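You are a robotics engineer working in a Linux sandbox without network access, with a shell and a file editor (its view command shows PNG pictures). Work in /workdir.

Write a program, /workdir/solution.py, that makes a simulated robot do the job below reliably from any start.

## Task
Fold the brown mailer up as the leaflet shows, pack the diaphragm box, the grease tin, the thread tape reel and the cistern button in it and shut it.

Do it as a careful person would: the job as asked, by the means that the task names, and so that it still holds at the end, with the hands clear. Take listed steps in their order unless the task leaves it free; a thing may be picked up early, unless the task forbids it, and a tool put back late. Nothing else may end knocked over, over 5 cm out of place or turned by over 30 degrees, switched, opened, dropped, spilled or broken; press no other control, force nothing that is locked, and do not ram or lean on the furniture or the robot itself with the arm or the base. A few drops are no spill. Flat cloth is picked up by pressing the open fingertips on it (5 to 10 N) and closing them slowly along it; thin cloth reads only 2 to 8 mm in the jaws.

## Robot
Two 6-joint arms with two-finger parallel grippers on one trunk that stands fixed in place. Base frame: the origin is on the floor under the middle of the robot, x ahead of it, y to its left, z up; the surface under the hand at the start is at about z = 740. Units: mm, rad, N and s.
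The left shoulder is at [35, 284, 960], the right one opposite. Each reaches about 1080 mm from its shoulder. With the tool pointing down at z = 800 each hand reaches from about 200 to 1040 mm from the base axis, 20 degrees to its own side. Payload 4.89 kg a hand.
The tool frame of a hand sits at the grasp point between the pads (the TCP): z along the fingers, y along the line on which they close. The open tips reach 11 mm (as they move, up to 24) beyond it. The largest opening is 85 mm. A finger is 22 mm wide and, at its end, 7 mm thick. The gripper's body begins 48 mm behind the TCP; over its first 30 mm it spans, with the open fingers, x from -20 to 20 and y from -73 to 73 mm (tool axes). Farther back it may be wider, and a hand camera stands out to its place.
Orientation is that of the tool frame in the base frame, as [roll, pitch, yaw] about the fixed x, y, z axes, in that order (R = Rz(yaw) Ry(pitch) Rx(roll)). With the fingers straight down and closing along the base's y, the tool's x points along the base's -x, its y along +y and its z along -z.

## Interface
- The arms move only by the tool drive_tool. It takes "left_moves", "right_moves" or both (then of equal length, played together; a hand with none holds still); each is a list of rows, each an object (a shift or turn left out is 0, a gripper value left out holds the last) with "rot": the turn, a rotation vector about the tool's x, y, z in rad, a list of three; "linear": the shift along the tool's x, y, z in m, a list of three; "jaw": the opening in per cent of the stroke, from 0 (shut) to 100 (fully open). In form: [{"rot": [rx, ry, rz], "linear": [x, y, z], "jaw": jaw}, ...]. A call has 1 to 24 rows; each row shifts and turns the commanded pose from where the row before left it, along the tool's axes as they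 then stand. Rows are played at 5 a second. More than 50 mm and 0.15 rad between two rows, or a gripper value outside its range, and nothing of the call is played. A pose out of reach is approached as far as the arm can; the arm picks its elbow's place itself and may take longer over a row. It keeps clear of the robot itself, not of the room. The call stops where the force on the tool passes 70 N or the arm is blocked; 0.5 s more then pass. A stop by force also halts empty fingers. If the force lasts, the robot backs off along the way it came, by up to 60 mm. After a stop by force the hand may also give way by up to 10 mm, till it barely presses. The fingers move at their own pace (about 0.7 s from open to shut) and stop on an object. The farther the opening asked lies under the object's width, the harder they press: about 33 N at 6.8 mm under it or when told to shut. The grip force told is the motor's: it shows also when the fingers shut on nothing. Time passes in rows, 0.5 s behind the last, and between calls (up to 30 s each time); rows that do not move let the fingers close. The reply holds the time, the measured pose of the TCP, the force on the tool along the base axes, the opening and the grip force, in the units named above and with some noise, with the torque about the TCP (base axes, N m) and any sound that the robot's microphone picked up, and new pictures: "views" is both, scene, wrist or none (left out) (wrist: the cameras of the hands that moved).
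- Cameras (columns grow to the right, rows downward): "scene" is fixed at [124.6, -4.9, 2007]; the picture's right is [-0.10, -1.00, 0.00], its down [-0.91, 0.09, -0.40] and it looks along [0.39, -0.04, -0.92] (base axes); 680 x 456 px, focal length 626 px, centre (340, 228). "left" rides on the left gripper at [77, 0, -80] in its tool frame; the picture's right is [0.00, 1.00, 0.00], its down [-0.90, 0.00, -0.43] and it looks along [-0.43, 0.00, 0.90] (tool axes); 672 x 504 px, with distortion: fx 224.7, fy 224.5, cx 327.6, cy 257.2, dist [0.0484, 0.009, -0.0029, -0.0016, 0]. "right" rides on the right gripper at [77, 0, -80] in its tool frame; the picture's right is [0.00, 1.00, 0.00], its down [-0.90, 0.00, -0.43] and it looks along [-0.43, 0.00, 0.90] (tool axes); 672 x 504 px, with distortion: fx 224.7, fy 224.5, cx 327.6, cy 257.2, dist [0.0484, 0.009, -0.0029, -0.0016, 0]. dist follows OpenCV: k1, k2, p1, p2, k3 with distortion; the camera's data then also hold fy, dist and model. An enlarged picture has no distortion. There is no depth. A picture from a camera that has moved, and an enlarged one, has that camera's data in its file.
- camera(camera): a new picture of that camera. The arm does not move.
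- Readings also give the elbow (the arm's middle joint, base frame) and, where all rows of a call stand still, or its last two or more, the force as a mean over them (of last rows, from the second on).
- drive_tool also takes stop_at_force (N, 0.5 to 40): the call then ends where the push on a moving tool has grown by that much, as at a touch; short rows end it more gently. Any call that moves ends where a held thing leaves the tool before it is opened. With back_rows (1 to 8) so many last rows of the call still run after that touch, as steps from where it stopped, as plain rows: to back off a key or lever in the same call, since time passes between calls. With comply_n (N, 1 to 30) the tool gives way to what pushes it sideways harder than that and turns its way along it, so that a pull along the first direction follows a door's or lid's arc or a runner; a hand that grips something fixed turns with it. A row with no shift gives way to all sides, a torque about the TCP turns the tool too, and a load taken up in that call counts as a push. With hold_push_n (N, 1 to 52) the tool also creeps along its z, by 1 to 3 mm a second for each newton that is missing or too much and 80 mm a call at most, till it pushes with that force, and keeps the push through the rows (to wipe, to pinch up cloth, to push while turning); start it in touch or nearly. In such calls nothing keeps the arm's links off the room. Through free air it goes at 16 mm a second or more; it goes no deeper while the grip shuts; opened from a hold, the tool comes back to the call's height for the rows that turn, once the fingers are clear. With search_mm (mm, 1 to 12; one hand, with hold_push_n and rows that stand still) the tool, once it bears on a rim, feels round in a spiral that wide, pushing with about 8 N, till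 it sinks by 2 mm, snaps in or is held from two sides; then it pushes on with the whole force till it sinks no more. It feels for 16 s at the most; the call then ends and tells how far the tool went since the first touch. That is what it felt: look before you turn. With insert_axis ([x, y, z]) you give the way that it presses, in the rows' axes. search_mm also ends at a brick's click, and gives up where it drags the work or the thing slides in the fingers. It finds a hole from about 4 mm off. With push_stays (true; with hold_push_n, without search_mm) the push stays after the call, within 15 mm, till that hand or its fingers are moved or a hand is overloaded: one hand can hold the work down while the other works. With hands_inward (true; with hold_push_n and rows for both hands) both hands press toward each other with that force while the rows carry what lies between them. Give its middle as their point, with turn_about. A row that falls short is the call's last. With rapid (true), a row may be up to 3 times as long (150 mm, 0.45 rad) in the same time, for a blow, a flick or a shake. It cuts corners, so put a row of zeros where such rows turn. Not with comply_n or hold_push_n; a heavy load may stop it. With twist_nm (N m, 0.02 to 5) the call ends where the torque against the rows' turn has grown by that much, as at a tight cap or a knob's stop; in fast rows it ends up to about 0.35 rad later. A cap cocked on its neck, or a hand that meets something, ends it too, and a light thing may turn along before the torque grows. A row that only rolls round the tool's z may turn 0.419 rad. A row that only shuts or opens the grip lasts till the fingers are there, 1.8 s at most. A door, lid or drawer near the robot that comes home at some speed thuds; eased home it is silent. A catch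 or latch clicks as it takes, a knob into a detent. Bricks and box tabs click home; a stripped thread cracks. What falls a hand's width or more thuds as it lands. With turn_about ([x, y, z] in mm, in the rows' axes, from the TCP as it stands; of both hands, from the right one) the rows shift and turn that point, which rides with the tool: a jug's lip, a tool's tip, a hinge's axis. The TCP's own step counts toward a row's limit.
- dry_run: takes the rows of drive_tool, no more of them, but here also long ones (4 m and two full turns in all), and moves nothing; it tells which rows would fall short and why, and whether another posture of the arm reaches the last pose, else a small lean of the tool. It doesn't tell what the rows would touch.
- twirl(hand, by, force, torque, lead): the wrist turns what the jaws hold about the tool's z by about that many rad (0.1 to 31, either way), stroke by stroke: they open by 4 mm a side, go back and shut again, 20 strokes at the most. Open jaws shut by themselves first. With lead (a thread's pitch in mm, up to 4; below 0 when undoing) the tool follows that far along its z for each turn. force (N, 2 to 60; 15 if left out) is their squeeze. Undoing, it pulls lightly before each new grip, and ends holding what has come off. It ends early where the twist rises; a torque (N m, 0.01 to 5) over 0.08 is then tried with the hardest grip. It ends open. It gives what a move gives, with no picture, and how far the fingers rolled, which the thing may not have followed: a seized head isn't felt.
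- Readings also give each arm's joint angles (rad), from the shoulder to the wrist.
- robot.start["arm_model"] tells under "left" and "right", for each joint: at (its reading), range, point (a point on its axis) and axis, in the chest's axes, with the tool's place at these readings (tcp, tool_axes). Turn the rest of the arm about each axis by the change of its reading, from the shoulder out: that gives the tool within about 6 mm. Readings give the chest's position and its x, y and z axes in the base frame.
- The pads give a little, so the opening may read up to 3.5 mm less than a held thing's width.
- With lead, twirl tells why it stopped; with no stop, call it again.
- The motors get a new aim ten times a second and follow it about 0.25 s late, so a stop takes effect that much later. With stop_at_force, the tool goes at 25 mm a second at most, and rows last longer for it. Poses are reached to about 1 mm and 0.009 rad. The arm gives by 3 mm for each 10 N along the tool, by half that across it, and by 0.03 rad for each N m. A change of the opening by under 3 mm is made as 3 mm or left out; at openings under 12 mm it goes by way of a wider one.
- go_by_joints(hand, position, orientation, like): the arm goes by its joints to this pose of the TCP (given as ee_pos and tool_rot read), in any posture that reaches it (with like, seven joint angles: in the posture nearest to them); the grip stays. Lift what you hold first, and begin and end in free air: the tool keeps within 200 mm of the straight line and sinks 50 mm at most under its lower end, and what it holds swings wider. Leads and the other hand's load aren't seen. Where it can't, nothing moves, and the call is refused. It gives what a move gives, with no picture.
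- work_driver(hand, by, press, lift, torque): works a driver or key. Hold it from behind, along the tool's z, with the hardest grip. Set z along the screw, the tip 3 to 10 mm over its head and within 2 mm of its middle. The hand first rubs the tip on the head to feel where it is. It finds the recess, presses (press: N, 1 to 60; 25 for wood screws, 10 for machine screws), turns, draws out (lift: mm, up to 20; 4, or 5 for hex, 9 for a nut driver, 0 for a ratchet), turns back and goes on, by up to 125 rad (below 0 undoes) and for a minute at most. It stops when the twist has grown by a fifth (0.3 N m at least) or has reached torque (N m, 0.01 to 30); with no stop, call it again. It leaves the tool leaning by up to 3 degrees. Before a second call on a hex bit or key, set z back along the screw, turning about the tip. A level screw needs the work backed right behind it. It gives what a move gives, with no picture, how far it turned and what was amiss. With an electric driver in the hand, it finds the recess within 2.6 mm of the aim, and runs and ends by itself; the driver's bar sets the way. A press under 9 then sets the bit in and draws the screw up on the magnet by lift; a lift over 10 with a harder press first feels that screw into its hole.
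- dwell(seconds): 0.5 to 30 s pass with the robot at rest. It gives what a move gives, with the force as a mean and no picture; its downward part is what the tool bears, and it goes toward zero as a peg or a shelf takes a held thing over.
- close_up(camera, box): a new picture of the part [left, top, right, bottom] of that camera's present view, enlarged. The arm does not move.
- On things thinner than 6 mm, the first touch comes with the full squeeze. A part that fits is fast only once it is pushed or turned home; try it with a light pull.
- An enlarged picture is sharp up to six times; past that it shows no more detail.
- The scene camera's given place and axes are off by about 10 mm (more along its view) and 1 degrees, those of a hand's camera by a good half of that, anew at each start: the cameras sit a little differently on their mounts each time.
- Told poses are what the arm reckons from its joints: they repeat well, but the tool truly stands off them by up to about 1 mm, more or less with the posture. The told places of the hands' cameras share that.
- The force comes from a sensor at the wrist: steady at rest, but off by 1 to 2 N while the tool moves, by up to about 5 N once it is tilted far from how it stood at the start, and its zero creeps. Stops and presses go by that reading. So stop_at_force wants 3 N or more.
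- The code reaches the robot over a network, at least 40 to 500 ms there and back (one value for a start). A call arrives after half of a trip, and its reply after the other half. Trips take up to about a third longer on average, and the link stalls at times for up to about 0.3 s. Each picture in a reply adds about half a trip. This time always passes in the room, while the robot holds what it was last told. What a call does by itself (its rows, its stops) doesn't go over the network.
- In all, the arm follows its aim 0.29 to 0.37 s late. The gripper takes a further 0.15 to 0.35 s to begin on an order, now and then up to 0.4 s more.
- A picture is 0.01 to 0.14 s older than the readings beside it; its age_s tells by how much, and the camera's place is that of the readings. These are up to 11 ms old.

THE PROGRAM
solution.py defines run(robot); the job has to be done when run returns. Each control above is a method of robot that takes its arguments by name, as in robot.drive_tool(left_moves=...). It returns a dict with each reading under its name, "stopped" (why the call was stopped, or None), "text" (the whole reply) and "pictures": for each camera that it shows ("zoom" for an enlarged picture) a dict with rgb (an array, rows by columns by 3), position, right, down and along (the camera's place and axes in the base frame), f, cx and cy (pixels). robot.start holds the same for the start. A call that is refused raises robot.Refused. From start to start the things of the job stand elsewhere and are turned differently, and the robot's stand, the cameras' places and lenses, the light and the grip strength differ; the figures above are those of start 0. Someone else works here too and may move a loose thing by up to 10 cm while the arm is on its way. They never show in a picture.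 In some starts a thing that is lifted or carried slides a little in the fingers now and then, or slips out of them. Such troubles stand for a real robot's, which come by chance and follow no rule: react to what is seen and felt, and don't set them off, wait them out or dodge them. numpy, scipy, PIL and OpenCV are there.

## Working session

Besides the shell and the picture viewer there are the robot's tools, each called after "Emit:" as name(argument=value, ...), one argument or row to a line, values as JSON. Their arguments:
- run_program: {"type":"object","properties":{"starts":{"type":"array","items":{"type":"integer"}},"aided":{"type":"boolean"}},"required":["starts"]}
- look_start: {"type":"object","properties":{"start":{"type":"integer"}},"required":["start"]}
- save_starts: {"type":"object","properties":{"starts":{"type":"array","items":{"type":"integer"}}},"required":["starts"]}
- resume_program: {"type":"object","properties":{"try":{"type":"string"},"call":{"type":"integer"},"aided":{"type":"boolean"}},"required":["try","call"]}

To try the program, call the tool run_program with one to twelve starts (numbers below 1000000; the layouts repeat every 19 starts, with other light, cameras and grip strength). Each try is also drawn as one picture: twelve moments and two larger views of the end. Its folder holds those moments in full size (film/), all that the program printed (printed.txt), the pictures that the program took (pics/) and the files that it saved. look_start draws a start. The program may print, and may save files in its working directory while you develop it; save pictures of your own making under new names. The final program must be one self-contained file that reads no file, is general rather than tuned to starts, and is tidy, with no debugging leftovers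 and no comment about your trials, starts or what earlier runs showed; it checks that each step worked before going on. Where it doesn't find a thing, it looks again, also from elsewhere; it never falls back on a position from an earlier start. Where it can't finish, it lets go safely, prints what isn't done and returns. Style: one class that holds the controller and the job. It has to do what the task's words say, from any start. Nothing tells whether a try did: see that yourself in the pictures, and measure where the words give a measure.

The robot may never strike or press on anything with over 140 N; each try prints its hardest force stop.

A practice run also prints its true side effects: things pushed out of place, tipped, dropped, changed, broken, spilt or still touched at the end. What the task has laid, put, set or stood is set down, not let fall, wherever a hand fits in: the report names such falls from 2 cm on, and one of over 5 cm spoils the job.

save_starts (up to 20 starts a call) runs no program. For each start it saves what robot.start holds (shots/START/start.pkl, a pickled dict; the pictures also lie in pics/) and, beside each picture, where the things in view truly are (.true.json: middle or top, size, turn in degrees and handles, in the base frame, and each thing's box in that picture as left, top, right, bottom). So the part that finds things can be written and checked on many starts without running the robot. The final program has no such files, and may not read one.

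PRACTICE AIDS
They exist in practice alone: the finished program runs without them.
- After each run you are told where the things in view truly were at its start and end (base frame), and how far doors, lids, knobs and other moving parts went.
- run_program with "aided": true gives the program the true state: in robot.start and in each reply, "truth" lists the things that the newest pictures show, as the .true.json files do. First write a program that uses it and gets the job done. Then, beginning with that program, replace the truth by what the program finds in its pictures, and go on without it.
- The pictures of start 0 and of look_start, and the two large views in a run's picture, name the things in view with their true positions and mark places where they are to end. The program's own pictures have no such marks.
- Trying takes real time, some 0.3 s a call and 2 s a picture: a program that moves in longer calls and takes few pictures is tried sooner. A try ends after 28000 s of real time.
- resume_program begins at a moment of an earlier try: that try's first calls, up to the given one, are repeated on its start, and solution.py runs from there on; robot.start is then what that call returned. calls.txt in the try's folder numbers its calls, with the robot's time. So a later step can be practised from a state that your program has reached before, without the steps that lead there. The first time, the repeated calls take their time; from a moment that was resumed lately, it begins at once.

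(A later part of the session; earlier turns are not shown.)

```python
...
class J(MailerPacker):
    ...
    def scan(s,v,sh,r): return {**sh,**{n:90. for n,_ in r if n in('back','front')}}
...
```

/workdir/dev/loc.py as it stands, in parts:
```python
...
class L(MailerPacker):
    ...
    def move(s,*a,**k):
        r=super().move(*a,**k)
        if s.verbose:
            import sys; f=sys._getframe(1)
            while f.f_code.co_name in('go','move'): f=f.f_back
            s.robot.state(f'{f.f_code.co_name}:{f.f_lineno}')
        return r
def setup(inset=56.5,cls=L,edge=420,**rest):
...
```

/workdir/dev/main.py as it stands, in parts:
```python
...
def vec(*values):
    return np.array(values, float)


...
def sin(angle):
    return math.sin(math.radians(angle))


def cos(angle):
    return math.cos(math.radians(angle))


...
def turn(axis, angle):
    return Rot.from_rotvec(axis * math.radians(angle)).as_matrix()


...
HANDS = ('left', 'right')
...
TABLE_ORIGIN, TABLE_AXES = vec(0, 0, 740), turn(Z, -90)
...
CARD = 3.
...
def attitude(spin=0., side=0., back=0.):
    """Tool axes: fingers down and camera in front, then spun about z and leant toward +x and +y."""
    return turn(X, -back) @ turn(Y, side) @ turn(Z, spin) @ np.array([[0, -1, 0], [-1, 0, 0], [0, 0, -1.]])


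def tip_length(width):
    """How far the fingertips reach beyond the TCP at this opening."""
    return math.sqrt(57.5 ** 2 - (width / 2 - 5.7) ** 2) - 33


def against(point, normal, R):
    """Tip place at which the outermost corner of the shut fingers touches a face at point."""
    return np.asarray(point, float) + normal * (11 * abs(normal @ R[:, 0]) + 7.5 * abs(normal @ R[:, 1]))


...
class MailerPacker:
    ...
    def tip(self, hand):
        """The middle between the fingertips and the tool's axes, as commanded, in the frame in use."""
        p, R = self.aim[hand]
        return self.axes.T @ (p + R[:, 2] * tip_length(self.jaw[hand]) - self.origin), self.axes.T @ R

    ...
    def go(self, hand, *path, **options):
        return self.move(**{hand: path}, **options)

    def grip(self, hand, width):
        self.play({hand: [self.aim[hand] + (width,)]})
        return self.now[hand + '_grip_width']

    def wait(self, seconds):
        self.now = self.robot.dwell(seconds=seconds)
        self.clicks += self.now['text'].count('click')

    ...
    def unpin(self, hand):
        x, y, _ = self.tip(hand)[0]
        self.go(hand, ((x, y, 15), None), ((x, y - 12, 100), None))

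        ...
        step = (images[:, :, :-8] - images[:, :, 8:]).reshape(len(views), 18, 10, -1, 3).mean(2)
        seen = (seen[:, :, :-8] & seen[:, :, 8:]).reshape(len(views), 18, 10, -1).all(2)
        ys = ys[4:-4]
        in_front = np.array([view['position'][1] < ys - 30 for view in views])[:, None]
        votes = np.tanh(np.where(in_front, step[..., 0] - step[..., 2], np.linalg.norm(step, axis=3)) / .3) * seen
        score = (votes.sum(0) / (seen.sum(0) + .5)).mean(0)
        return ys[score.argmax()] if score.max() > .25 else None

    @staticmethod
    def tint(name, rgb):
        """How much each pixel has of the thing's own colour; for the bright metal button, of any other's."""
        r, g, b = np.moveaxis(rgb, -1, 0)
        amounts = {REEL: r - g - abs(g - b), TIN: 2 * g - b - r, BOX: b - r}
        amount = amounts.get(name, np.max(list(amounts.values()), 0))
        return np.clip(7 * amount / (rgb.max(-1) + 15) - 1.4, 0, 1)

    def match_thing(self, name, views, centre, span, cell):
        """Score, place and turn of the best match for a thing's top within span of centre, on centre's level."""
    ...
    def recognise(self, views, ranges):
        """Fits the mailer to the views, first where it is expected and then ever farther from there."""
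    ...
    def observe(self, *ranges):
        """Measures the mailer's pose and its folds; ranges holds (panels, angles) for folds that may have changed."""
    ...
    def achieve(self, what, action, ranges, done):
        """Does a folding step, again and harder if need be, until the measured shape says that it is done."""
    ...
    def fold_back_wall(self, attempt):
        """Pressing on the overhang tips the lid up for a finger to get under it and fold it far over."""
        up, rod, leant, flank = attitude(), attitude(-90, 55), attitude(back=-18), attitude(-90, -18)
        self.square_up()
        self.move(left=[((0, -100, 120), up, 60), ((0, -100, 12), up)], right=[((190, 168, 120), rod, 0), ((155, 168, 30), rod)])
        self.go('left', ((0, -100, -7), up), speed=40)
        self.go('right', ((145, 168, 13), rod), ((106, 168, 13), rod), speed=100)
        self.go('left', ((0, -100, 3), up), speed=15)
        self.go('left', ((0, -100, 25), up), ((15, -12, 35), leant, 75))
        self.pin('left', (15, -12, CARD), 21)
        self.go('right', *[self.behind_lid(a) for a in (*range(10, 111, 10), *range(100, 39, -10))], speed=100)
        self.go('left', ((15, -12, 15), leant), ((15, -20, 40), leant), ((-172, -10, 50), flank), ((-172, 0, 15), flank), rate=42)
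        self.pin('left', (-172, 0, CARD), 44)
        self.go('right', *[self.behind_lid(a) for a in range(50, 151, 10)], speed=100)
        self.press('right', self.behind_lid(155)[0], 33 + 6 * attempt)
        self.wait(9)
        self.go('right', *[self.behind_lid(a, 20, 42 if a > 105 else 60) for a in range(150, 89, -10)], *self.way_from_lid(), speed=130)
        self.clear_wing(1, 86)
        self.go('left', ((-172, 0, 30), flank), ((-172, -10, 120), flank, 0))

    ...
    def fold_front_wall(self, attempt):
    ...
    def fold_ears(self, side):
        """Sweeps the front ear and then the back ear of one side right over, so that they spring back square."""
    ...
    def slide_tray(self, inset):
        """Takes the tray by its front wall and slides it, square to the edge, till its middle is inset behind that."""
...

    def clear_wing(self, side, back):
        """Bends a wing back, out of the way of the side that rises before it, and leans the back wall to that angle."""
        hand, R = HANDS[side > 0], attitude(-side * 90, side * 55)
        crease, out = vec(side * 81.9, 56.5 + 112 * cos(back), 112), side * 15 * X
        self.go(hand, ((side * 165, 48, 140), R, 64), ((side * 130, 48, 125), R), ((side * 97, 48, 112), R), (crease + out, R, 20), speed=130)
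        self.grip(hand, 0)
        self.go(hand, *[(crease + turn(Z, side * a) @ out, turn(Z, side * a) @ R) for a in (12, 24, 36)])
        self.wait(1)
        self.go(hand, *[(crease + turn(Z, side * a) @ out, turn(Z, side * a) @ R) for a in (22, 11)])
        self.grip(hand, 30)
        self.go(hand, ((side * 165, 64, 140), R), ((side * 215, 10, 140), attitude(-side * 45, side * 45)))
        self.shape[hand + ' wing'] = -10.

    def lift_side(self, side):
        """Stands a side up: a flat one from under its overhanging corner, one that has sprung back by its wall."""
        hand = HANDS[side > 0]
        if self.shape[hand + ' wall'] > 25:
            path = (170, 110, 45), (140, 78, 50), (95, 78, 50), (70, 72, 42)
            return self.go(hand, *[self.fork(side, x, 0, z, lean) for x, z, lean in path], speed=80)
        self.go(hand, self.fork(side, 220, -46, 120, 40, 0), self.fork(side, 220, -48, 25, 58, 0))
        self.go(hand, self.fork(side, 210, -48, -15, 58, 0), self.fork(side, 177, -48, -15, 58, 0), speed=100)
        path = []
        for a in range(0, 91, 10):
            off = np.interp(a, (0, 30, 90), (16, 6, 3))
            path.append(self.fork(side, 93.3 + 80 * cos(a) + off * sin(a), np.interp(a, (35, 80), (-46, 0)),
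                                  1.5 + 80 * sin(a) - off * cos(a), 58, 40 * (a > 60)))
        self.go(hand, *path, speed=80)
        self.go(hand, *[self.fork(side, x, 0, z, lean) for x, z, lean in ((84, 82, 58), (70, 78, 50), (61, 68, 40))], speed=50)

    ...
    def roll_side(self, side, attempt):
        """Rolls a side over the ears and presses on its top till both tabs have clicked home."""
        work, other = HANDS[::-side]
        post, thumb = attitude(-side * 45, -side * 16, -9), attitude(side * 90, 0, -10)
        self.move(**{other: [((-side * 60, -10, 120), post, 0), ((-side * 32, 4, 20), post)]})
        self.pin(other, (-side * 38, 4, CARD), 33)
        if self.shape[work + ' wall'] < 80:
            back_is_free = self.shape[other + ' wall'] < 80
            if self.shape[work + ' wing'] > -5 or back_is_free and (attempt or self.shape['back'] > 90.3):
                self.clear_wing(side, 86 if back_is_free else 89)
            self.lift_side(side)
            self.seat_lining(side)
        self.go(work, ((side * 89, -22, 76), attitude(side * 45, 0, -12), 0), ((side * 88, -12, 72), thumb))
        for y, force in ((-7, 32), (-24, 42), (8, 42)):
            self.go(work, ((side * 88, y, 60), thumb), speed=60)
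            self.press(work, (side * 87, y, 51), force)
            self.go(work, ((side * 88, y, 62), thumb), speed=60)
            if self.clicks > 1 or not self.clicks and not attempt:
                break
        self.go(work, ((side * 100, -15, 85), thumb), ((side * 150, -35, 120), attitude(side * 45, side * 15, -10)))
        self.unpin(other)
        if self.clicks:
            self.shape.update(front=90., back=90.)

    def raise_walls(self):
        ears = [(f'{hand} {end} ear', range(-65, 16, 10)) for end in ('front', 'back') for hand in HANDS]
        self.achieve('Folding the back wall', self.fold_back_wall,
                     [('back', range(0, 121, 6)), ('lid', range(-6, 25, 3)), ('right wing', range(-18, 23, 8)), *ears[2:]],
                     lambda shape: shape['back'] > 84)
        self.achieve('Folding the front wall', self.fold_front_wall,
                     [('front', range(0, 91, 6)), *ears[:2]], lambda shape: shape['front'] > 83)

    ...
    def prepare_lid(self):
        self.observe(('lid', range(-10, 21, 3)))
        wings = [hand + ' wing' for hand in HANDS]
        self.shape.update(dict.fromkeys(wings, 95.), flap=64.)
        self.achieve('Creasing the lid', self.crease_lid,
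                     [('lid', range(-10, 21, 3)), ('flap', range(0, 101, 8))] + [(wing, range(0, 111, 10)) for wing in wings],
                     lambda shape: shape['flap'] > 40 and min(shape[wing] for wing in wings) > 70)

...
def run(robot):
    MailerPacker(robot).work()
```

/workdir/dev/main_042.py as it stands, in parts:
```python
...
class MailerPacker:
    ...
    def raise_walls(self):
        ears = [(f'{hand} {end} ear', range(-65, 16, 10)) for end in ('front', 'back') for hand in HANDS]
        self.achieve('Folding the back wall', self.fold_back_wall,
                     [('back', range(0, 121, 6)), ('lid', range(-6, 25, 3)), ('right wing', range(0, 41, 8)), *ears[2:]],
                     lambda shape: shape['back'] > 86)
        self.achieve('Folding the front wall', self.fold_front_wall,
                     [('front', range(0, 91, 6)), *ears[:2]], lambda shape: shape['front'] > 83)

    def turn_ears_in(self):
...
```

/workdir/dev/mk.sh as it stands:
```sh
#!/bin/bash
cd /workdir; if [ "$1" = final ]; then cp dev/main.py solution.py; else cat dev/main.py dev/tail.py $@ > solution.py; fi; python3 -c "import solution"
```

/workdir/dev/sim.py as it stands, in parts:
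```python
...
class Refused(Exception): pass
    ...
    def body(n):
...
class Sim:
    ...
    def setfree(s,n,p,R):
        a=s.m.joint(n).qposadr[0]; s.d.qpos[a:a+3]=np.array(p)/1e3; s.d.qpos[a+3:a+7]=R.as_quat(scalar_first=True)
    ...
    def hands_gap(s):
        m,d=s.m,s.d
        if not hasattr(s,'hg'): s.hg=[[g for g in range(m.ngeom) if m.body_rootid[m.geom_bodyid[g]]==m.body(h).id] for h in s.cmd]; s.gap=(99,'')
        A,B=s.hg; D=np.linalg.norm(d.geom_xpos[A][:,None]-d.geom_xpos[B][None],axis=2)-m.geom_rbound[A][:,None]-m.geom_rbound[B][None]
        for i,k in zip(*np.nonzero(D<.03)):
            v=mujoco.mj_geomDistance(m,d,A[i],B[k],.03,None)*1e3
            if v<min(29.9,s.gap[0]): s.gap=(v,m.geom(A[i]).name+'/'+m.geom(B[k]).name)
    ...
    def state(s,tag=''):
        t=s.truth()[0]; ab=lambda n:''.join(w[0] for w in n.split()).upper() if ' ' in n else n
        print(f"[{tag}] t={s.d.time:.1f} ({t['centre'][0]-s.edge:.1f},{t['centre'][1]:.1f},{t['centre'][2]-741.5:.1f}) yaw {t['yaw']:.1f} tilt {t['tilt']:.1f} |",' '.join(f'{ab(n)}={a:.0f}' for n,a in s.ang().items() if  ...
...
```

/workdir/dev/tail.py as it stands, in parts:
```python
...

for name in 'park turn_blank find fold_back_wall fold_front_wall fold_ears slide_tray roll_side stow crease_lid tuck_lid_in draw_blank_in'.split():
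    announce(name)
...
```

View /tmp/a.png

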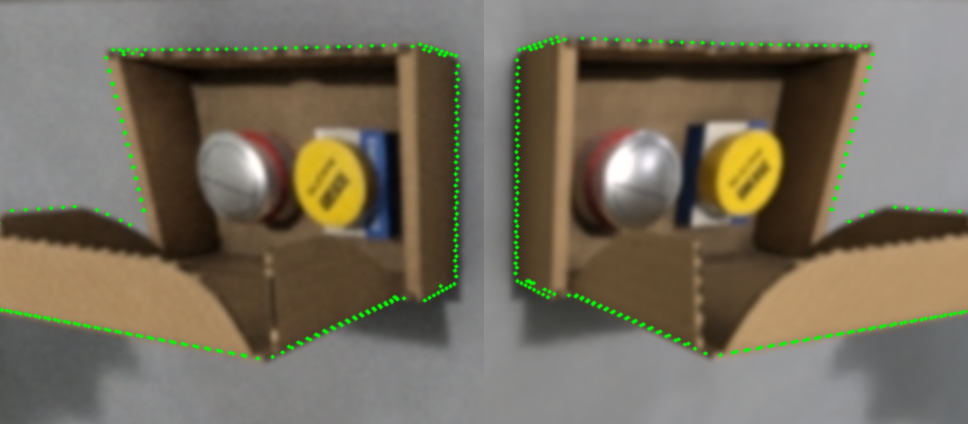

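```bash
cd /workdir/dev; export PYTHONPATH=$PYTHONPATH:.; cat > /tmp/l2.py <<'EOF'
from loc import *
import mujoco
j=setup(56.5,back=90); j.verbose=False; r=j.robot
j.move(left=[((-200,0,200),attitude(),0)],right=[((200,0,200),attitude(),0)]); r.run(1)
def put(h,tip,R):
    p=j.origin+j.axes@(np.array(tip,float)-R[:,2]*tip_length(0)); r.setfree(h,TABLE_AXES@p+TABLE_ORIGIN,Rot.from_matrix(TABLE_AXES@j.axes@R))
def gap():
    mujoco.mj_forward(r.m,r.d); r.gap=(99,''); r.hands_gap(); return r.gap
def bfw(angle,side,x,l0=20,lend=0):
    lean = np.interp(angle, (90-l0, 110), (l0, lend))
    R, hinge = attitude(0, side, -lean), vec(x, -56.5, 1.5)
    along, out = vec(0, -cos(angle), sin(angle)), vec(0, -sin(angle), -cos(angle))
    return against(hinge + np.interp(angle, (100, 160), (34, 42)) * along + 1.5 * out, out, R), R
def lidgap(h):
    m,d=r.m,r.d; G=[g for g in range(m.ngeom) if m.body_rootid[m.geom_bodyid[g]]==m.body(h).id]
    return min(mujoco.mj_geomDistance(m,d,g,m.geom(n).id,.06,None)*1e3 for g in G for n in('lid','tuck_flap'))
for name,pin,post,side,x in (('039',(-32,11),(-19,-11),17,40),('042',(-36,13),(-19,-19),19,42),('a',(-36,11),(-24,-11),22,42),('b',(-32,11),(-27,-11),25,36),('c',(-28,11),(-30,-11),28,32),('d',(-40,11),(-22,-11),20,44)):
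    R=attitude(0,*post); put('left',against((*pin,3),Z,R),R); out=[]
    for a in (80,100,120,140,150,160):
        put('right',*bfw(a,side,x)); g=gap(); out.append(f'{g[0]:.0f}')
    print(name,out,g[1],'lid',round(lidgap('left')),round(lidgap('right')))
EOF
python3 /tmp/l2.py 2>&1 | cut -c1-330
```

```text
[start] t=2.2 (56.5,50.0,-0.0) yaw -90.0 tilt 0.0 | BW=90 | F 0,0,0 -0,-0,0 |   
039 ['99', '99', '99', '20', '17', '14'] leftbcoup/rightacoup lid 0 13
042 ['99', '99', '99', '28', '26', '0'] leftbcoup/rightacoup lid 26 0
a ['99', '99', '99', '99', '99', '99']  lid 8 13
b ['99', '99', '99', '99', '99', '99']  lid 0 13
c ['99', '99', '99', '99', '99', '99']  lid 0 0
d ['99', '99', '99', '99', '99', '99']  lid 9 13
```

```bash
cd /workdir/dev; python3 - <<'EOF'
s=open('main.py').read()
def rep(a,b,n=1):
    global s
    assert s.count(a)==n,(s.count(a),a)
    s=s.replace(a,b)
rep("        self.clear_wing(1, 86)\n        self.go('left', ((-172, 0, 30)","        self.go('left', ((-172, 0, 30)")
rep('''    @staticmethod
    def before_front_wall(''','''    def ease_lid_back(self, attempt):
        """The lid comes to rest leaning over the base, with its right wing bent by the lifting; this puts both right."""
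        leant = attitude(back=-18)
        self.move(left=[((-60, -35, 130), leant, 75), ((0, -12, 35), leant)], right=[((215, 10, 150), attitude(-45, 45), 64)])
        self.pin('left', (0, -12, CARD), 21)
        self.clear_wing(1, 86 - 3 * attempt)
        self.unpin('left')

    @staticmethod
    def before_front_wall(''')
rep('''('right wing', range(-18, 23, 8)), *ears[2:]],
                     lambda shape: shape['back'] > 84)
''','''('right wing', range(0, 41, 8)), *ears[2:]],
                     lambda shape: shape['back'] > 88)
        self.achieve('Easing the lid back', self.ease_lid_back, [('back', range(78, 103, 3)), ('right wing', range(-18, 23, 8))],
                     lambda shape: shape['back'] < 93.5)
''')
rep("[(wing, range(0, 111, 10)) for wing in wings]","[(wing, (0, 20, 40, 100)) for wing in wings]")
rep("min(shape[wing] for wing in wings) > 70","min(shape[wing] for wing in wings) > 60")
open('main.py','w').write(s)
t=open('tail.py').read()
t=t.replace("fold_back_wall fold_front_wall","fold_back_wall ease_lid_back fold_front_wall")
open('tail.py','w').write(t)
EOF
export PYTHONPATH=$PYTHONPATH:.; cat > /tmp/l1.py <<'EOF'
from loc import *
j=setup(56.5,back=98,right_wing=14,left_back_ear=-44,right_back_ear=-44); j.verbose=False
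j.ease_lid_back(0); j.robot.state('eased'); j.observe()
j.fold_front_wall(0); j.robot.state('front'); j.observe()
for side in (1,-1):
    j.fold_ears(side); j.robot.state('ears'); j.observe()
j.slide_tray(16); j.robot.state('slid')
j.roll_side(1,0); j.robot.state('rolled'); j.observe()
j.clicks=0; j.roll_side(-1,0); j.robot.state('rolled'); j.observe()
EOF
python3 /tmp/l1.py 2>&1 | cut -c1-400; sed -n 1,60p ghost.py
```

```text
[start] t=2.2 (56.5,50.0,-0.0) yaw -90.0 tilt 0.0 | BW=98 RBE=-43 RLW=16 LBE=-43 | F 0,0,-0 0,0,-0 |   
[eased] t=20.4 (57.8,57.4,-0.0) yaw -83.8 tilt 0.0 | BW=95 RBE=-44 RLW=11 LBE=-44 | F -0,0,0 -0,-0,-0 | L.pad>base:18 R.pad>RLW:59  
[front] t=50.2 (70.5,63.0,-0.0) yaw -95.1 tilt 0.0 | FW=100 BW=95 lid=4 TF=46 RFE=-46 RBE=-45 RLW=11 LFE=-46 LBE=-44 | F -0,0,-0 -0,-0,-0 | R.pad>RIW:0 L.pad>LIW:0 L.box>TF:24 L.pad>base:42 R.pad>FW:17 R.box>TF:0 R.coup>RFE:1 L.body>TF:0  GAP 0 leftbcoup/rightacoup
      near L.box~TF:-1 L.link~FW:3 R.box~TF:-0 R.coup~RFE:-0 L.palm~TF:3
[ears] t=86.4 (92.2,43.5,-0.0) yaw -77.9 tilt 0.0 | FW=93 BW=100 lid=5 TF=52 RFE=-12 RBE=-44 RLW=11 LFE=-46 LBE=-44 | F -0,0,0 0,0,0 | R.pad>RIW:0 L.pad>LIW:1 L.palm>TF:5 L.pad>FW:51 L.box>TF:5 L.pad>base:25 R.fol2>RFE:1 R.pad>RFE:9 L.link>FW:7 R.pad>FW:8 R.link>RFE:15 R.fol>RFE:2 R.coup>RFE:2 R.link>FW:5 R.pad>RBE:12 R.palm>RLW:2 R.fol>RLW:1 R.coup>RLW:2  
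      near L.link~TF:4 L.palm~TF:-0 L.box~TF:-0 L.link~FW:-0 R.link~RFE:-0 R.fol~RFE:-0 L.fol~FW:3 R.coup~RFE:-0 R.link~FW:-0 R.palm~RLW:-0 R.coup~RLW:-0 R.fol~RLW:-0 R.drv~RLW:4 R.palm~RFE:3 L.body~TF:1
[ears] t=123.2 (151.5,48.6,-0.0) yaw -70.6 tilt 0.0 | FW=95 BW=99 lid=5 TF=52 RFE=-12 RBE=-44 RLW=11 LFE=-46 LBE=-44 | F 0,-0,0 -0,-0,0 | R.pad>RIW:1 L.pad>LIW:0 R.fol>TF:2 R.pad>FW:26 R.pad>table:27 L.fol>LFE:2 L.link>LFE:1 L.pad>LFE:0 L.palm>LLW:0  
      near L.link~TF:4 L.fol~TF:4 R.coup~TF:1 R.fol~TF:-0 L.link~LFE:-0 L.fol~LFE:-0 L.coup~LFE:2 L.palm~LLW:-0 L.body~LLW:2
[slid] t=138.5 (15.6,48.9,-0.0) yaw -89.7 tilt 0.0 | FW=93 BW=95 lid=4 TF=48 RFE=-13 RBE=-44 RLW=12 LFE=-46 LBE=-44 | F 0,-0,-0 -0,0,0 | R.fol>TF:0 R.coup>TF:1 R.pad>FW:17  
      near R.coup~TF:-0 R.fol~TF:-0 R.drv~TF:2
[rolled] t=188.1 (26.1,20.0,-0.0) yaw -82.6 tilt 0.0 | FW=100 BW=95 lid=3 TF=59 RFE=-14 RBE=-44 RLW=12 LFE=-44 LBE=-44 | F -0,0,-0 -0,-0,-0 | L.palm>TF:9 L.box>TF:5 L.link>FW:21 L.fol>FW:9 R.link>RLW:0 R.pad>lid:50 R.pad>RLW:20 L.pad>base:20 L.fol2>FW:20 R.palm>table:12 R.pad>RFE:5 R.pad>FW:25 R.fol>RFE:1 R.coup>RFE:3 L.body>TF:0 CURL 21 
      near L.link~TF:2 L.palm~TF:-0 L.box~TF:-0 L.link~FW:-1 L.fol~FW:-0 L.link~LFE:1 R.link~RLW:-0 R.fol~RLW:2 R.palm~table:-0 R.fol~RFE:-0 R.coup~RFE:-0 R.coup~TF:0 R.drv~TF:2 L.palm~LLW:5 L.body~TF:1 L.drv~LLW:1 L.coup~LLW:0
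[rolled] t=239.8 (35.5,54.7,-0.0) yaw -88.5 tilt 0.0 | FW=100 BW=96 lid=3 TF=57 RFE=-15 RBE=-44 RLW=12 LFE=-44 LBE=-44 LLW=-11 | F -0,0,0 -0,-0,0 | R.link>TF:0 R.palm>TF:8 R.box>TF:4 R.fol>FW:20 R.link>FW:21 L.pad>lid:49 L.pad>LLW:20 R.pad>base:26 R.fol2>FW:23 L.pad>LFE:9 L.fol2>LFE:3 L.pad>FW:28 L.box>TF:1 L.fol>LFE:1 L.coup>LFE:3 CURL 14 
      near R.link~TF:-0 R.palm~TF:-0 R.coup~RLW:0 R.box~TF:-0 R.fol~FW:-1 R.link~FW:-1 R.link~RFE:1 L.link~LLW:2 L.fol~LLW:3 R.drv~RLW:2 L.box~TF:-0 L.fol~LFE:-0 L.coup~LFE:-0 R.palm~RLW:3 R.body~TF:4
"""Runs main's whole job on the IK ghost with perfect sight, for the 19 layouts."""
import sys,io,contextlib,traceback; from reach import Ghost; from data import truth; from main import *
EDGE={0:370,1:570,2:420,3:470,4:420,5:420,6:470,7:520,8:570,9:420,10:520,11:420,12:420,13:470,14:420,15:470,16:420,17:420,18:520}
class G(Ghost):
    class Refused(Exception): pass
    def where(s):
        return '>'.join([f'{f.name}' for f in traceback.extract_stack() if f.filename.endswith('main.py') and f.name not in('play','move','go','grip','press','attempt','unpin','work','<lambda>','achieve','hover')][-2:])
class J(MailerPacker):
    def look(s,*h): s.robot.t+=1.5; return []
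    def search_blank(s,v): return dict(s.shape or s.s0)
    def search_edge(s,v): return s.e0
    def scan(s,v,sh,r): return {**sh,**{n:90. for n,_ in r if n in('back','front')}}
    def fit(s,v,sh,*a,**k): return dict(sh),1
    def spot(s,n,v,c=None,span=None):
        s.things.setdefault(n,s.t0[n]); return True
    def grip(s,h,w): super().grip(h,w); s.robot.t+=1; return w+7
    def check_held(s,*a): pass
    def stow(s,n):
        super().stow(n)
        if abs(s.tip('left')[0][0])<100 or abs(s.tip('right')[0][0])<100: s.things[n]=(s.origin+s.axes@s.slot(n),90)
    def park(s,n): a=s.things[n][0]; super().park(n); s.log.append(f'{n[:4]}{np.int32(a-(WORK_X,s.edge,0))[:2]}>{np.int32(s.things[n][0]-(WORK_X,s.edge,0))[:2]}')
    def shove(s,h,r): s.log.append(f'shove{r[-1][1]:.0f}'); super().shove(h,r)
    def draw_blank_in(s): s.log.append('DRAW'); super().draw_blank_in(); s.shape['y']-=45
    def press(s,h,p,f): R=s.tip(h)[1]; s.go(h,(against(p,Z,R)-5*Z,R)); s.robot.t+=1.2
for n in eval(sys.argv[1]):
    T=truth(n); g=G(); j=J(g); j.log=[]; t=T['brown mailer']; to=lambda c:TABLE_AXES.T@(vec(*c)*(1,1,0))
    p=to(t['centre']); j.s0={**dict.fromkeys(PANELS,0.),'x':p[0],'y':p[1],'yaw':wrap(t['yaw']+90.)}; j.e0=EDGE[n]; j.t0={k:(to(T[k]['centre']),T[k]['yaw']+90) for k in WIDTH}
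    print(n,EDGE[n],end=' '); j.work(); print('   t',round(g.t),*j.log); g.report(reach=8,jm=int(sys.argv[2]),sing=12,low=30)
```

```bash
cd /workdir/dev; export PYTHONPATH=$PYTHONPATH:.; cat > /tmp/l1.py <<'EOF'
from loc import *
j=setup(56.5,back=98,right_wing=14,left_back_ear=-44,right_back_ear=-44)
j.ease_lid_back(0); j.robot.state('eased')
EOF
python3 /tmp/l1.py 2>&1 | cut -c1-250
```

```text
[start] t=2.2 (56.5,50.0,-0.0) yaw -90.0 tilt 0.0 | BW=98 RBE=-43 RLW=16 LBE=-43 | F 0,0,-0 0,0,-0 |   
[ease_lid_back:869] t=5.0 (56.5,50.0,-0.0) yaw -90.0 tilt 0.0 | BW=98 RBE=-43 RLW=16 LBE=-43 | F -0,0,-0 0,-0,-0 |   
[press:273] t=6.6 (56.5,50.0,-0.0) yaw -90.0 tilt 0.0 | BW=98 RBE=-43 RLW=16 LBE=-43 | F 0,0,10 0,-0,-0 | L.pad>base:3  
[press:273] t=7.4 (56.5,50.0,-0.1) yaw -90.0 tilt 0.0 | BW=98 RBE=-43 RLW=16 LBE=-43 | F 0,0,20 0,-0,-0 | L.pad>base:6  
[clear_wing:960] t=10.2 (56.5,50.0,-0.1) yaw -90.0 tilt 0.0 | BW=87 RBE=-43 RLW=14 LBE=-43 | F 0,0,20 -0,-0,0 | L.pad>base:6 R.pad>RLW:0  
[clear_wing:962] t=13.1 (59.1,53.8,-0.0) yaw -86.6 tilt 0.1 | BW=93 lid=-3 RBE=-43 RLW=-32 LBE=-43 | F 3,-2,13 -0,6,6 | L.pad>base:15 R.pad>RLW:59  
[clear_wing:964] t=15.5 (58.3,56.7,-0.0) yaw -84.3 tilt 0.0 | BW=94 lid=-3 RBE=-44 RLW=-5 LBE=-44 | F 1,4,20 1,-10,2 | L.pad>base:18 R.pad>RLW:52  
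[clear_wing:966] t=19.0 (57.8,57.4,-0.1) yaw -83.8 tilt 0.0 | BW=95 RBE=-44 RLW=11 LBE=-44 | F 0,1,20 -0,-0,-0 | L.pad>base:7 R.pad>RLW:52  
[unpin:285] t=20.4 (57.8,57.4,-0.0) yaw -83.8 tilt 0.0 | BW=95 RBE=-44 RLW=11 LBE=-44 | F -0,0,0 -0,-0,-0 | L.pad>base:6  
[eased] t=20.4 (57.8,57.4,-0.0) yaw -83.8 tilt 0.0 | BW=95 RBE=-44 RLW=11 LBE=-44 | F -0,0,0 -0,-0,-0 |   
```

```bash
cd /workdir/dev; python3 - <<'EOF'
s=open('main.py').read()
a=s.index("    def clear_wing(self, side, back):"); b=s.index("    def lift_side(self, side):")
s=s[:a]+'''    def clear_wing(self, side, back):
        """Bends a wing back, out of the way of the side that rises before it, and pushes the back wall to that angle."""
        hand, R = HANDS[side > 0], attitude(-side * 90, side * 55)
        crease, out = vec(side * 81.9, 56.5, 112), side * 15 * X
        self.go(hand, ((side * 165, 48, 140), R, 64), ((side * 130, 48, 125), R), ((side * 97, 48, 112), R), (crease + out, R, 20), speed=130)
        self.grip(hand, 0)
        self.go(hand, *[(crease + turn(Z, side * a) @ out, turn(Z, side * a) @ R) for a in (12, 24, 36)])
        self.wait(1)
        self.go(hand, *[(crease + turn(Z, side * a) @ out, turn(Z, side * a) @ R) for a in (22, 10)])
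        self.grip(hand, 30)
        self.go(hand, (self.tip(hand)[0] + (13.5 + 112 * cos(back)) * Y, None), speed=40)
        self.go(hand, ((side * 100, 64, 114), None), ((side * 165, 68, 140), R), ((side * 215, 10, 140), attitude(-side * 45, side * 45)))
        self.shape[hand + ' wing'] = -10.

'''+s[b:]
s=s.replace("self.clear_wing(1, 86 - 3 * attempt)","self.clear_wing(1, 85 - 3 * attempt)").replace("86 if back_is_free else 89","85 if back_is_free else 90")
open('main.py','w').write(s)
EOF
export PYTHONPATH=$PYTHONPATH:.; cat > /tmp/l1.py <<'EOF'
from loc import *
j=setup(56.5,back=98,right_wing=14,left_back_ear=-44,right_back_ear=-44)
j.ease_lid_back(0); j.verbose=False; j.observe()
j.fold_front_wall(0); j.robot.state('front'); j.observe()
for side in (1,-1):
    j.fold_ears(side); j.robot.state('ears'); j.observe()
EOF
python3 /tmp/l1.py 2>&1 | cut -c1-300
```

```text
[start] t=2.2 (56.5,50.0,-0.0) yaw -90.0 tilt 0.0 | BW=98 RBE=-43 RLW=16 LBE=-43 | F 0,0,-0 0,0,-0 |   
[ease_lid_back:869] t=5.0 (56.5,50.0,-0.0) yaw -90.0 tilt 0.0 | BW=98 RBE=-43 RLW=16 LBE=-43 | F -0,0,-0 0,-0,-0 |   
[press:273] t=6.6 (56.5,50.0,-0.0) yaw -90.0 tilt 0.0 | BW=98 RBE=-43 RLW=16 LBE=-43 | F 0,0,10 0,-0,-0 | L.pad>base:3  
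[press:273] t=7.4 (56.5,50.0,-0.1) yaw -90.0 tilt 0.0 | BW=98 RBE=-43 RLW=16 LBE=-43 | F 0,0,20 0,-0,-0 | L.pad>base:6  
[clear_wing:960] t=10.2 (56.5,50.0,-0.1) yaw -90.0 tilt 0.0 | BW=91 RBE=-43 RLW=15 LBE=-43 | F 0,0,20 -0,-0,0 | L.pad>base:6 R.pad>RLW:0  
[clear_wing:962] t=13.1 (57.3,53.0,-0.1) yaw -88.0 tilt 0.1 | BW=96 lid=-5 RBE=-44 RLW=-33 LBE=-43 | F 1,3,20 2,-5,1 | L.pad>base:24 R.pad>RLW:72  
[clear_wing:964] t=15.5 (55.6,56.6,-0.0) yaw -86.5 tilt 0.0 | BW=96 lid=-5 RBE=-44 RLW=-7 LBE=-44 | F 2,1,18 1,1,1 | L.pad>base:15 R.pad>RLW:71  
[clear_wing:966] t=17.8 (55.1,57.7,-0.1) yaw -85.9 tilt 0.0 | BW=83 RBE=-44 RLW=8 LBE=-44 | F 0,1,20 -0,0,-0 | L.pad>base:11 R.pad>RLW:56  
[clear_wing:967] t=20.4 (55.1,57.5,-0.1) yaw -85.9 tilt 0.0 | BW=95 RBE=-44 RLW=11 LBE=-44 | F 0,0,20 -0,0,-0 | L.pad>base:6 R.pad>RLW:0  
[unpin:285] t=21.8 (55.1,57.5,-0.0) yaw -85.9 tilt 0.0 | BW=95 RBE=-44 RLW=11 LBE=-44 | F -0,0,0 -0,0,-0 | L.pad>base:6  
[front] t=51.4 (59.7,60.8,-0.0) yaw -90.0 tilt 0.0 | FW=101 BW=96 lid=4 TF=13 RFE=-46 RBE=-44 RLW=11 LFE=-47 LBE=-44 | F -0,0,-0 0,-0,0 | R.pad>RIW:0 L.pad>LIW:0 L.box>TF:23 L.pad>base:38 R.pad>FW:16 R.coup>RFE:1  GAP 0 leftbdrv/rightadrv
      near L.box~TF:-1 L.box~lid:1 L.box~LLW:1 R.box~TF:2 R.coup~RFE:-0 L.body~TF:0
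[ears] t=80.0 (85.9,71.1,-0.0) yaw -75.7 tilt 0.0 | FW=94 BW=96 lid=4 TF=44 RFE=-40 RBE=-45 RLW=11 LFE=-46 LBE=-44 | F -0,0,-0 -0,0,0 | L.box>TF:9 L.pad>base:31 R.pad>RFE:10 L.link>FW:8 R.pad>FW:13 R.link>RFE:24 R.fol>RFE:1 R.coup>RFE:1 R.pad>RBE:1 R.link>FW:1  
      near L.box~TF:-0 R.fol~RFE:-0 L.link~FW:-0 L.fol~FW:3 R.coup~RFE:-0 R.link~RFE:-1 R.link~FW:-0 R.fol~FW:0
[ears] t=117.0 (231.4,102.5,-0.0) yaw -109.2 tilt 0.0 | FW=96 BW=100 lid=4 TF=46 RFE=-39 RBE=-45 RLW=12 LFE=-45 LBE=-44 | F 0,-0,-0 -0,0,0 | R.pad>RIW:1 L.pad>LIW:0 R.palm>TF:4 R.pad>FW:24 R.pad>table:27 L.pad>LFE:0 L.fol2>LFE:0 L.fol>LFE:2 L.link>LFE:1  
      near R.fol~TF:5 R.link~TF:1 R.palm~TF:-0 R.coup~TF:2 R.drv~TF:5 L.fol~LFE:-0 L.link~LFE:-0 L.coup~LFE:2
```

```bash
cd /workdir; for d in runs/039_start{0,3,8,11} runs/041_start{0,1,8,11}; do echo $d $(grep -o "^[0-9]* fold_[a-z_]*\|^[0-9]* slide_tray\|roll_side\|front=[0-9]* back=[0-9]*\| back=[0-9]*" $d/log.txt | sed 's/^[0-9]* //; s/fold_//; s/front=/f/; s/back=/b/' | head -18 | tr '\n' ' '); done; grep -n -A22 "def fold_ears" dev/main_039.py | tail -12 | cut -c1-150
```

```text
runs/039_start0 back_wall b94 front_wall f95 b93 ears f89 b87 ears f88 b84 slide_tray f91 b84 roll_side roll_side f91 b87 roll_side roll_side f83 b82 roll_side roll_side
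runs/039_start3 back_wall b91 front_wall f94 b91 ears f89 b85 ears f88 b83 slide_tray f91 b83 roll_side roll_side f90 b87 roll_side roll_side f88 b88 roll_side roll_side
runs/039_start8 back_wall b92 front_wall f91 b90 ears f85 b85 ears f83 b84 slide_tray f90 b84 roll_side roll_side f89 b87 roll_side roll_side f88 b88 roll_side roll_side
runs/039_start11 back_wall b90 front_wall f93 b89 ears f87 b84 ears f87 b81 slide_tray f92 b81 roll_side roll_side f90 b86 roll_side roll_side f89 b78 roll_side roll_side
runs/041_start0 back_wall b99 front_wall f33 b97 front_wall f32 b96 f97 b95 ears f97 b89 ears f97 b84 slide_tray f92 b84 roll_side f91 b84 roll_side f91 b85 roll_side
runs/041_start1 back_wall b100 front_wall f96 b99 ears f96 b88 ears f96 b87 slide_tray f92 b87 roll_side f91 b86 roll_side f91 b87 roll_side f92 b86
runs/041_start8 back_wall b100 front_wall f32 b98 front_wall f97 b95 ears f97 b87 ears f97 b86 slide_tray f92 b86 roll_side f91 b85 roll_side f91 b87 roll_side f92 b87
runs/041_start11 back_wall b99 front_wall f96 b97 ears f96 b87 ears f96 b86 slide_tray f92 b85 roll_side f91 b80 roll_side f91 b90 roll_side f91 b90 roll_side f91 b90
860-        self.go(work, front[0])
861-        self.go(work, *front[1:], speed=60)
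862-        start, R = back[0]
863-        self.go(work, *[((x, y, 22), R) for x, y in ((side * 135, -10), (side * 172, 30), (side * 172, 120), (start[0], 120))],
864-                back[0], speed=130)
865-        self.go(work, *back[1:], speed=60)
866-        self.go(work, ((side * 140, 0, 30), None), ((side * 160, -10, 110), attitude(0, side * 25)), speed=120)
867-        self.unpin(other)
868-        self.shape.update(dict.fromkeys(ears, 80.))
869-
870-    def slide_tray(self, inset):
871-        """Takes the tray by its front wall and slides it, square to the edge, till its middle is inset behind that."""
```

```bash
cd /workdir/dev; export PYTHONPATH=$PYTHONPATH:.; python3 - <<'EOF'
s=open('ghost.py').read()
s=s.replace("    def scan(s,v,sh,r): return {**sh,**{n:90. for n,_ in r if n in('back','front')}}\n",
"""    def recognise(s,v,r):
        for names,_ in r:
            for n in np.ravel(names):
                if n in('back','front') or n.split()[-1] in('wall','top','lining'): s.shape[str(n)]=90.
        s.clicks=2; return True
""")
open('ghost.py','w').write(s)
EOF
time python3 ghost.py "(0,1,7)" 12 2>&1 | cut -c1-400
```

```text
0 370 The mailer is folded, packed and shut.
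   t 657 diap[-222   67]>[-290  100] grea[-129  375]>[-290  290] shove0
   turn_ears_in>fold_ears left joint3 6
   roll_side>lift_side right joint3 7
   roll_side>lift_side left joint3 9
   shut>tuck_lid_in left joint3 7
   shut>observe left joint3 11
1 570 The mailer is folded, packed and shut.
   t 689 diap[-145  131]>[-290  130] grea[103 346]>[500 290] thre[530 119]>[550 110] shove0
   observe>look_from right wall 15
   turn_blank>shove left reach 8
   turn_blank>shove right wall 34
7 520 The mailer is folded, packed and shut.
   t 657 diap[-268  371]>[-300  290] cist[169  43]>[290  70] shove0
real	0m10.032s
user	0m9.226s
sys	0m0.995s
```

```bash
cd /workdir/dev; ./mk.sh; cp main.py main_044.py
```

```text
(no output)
```

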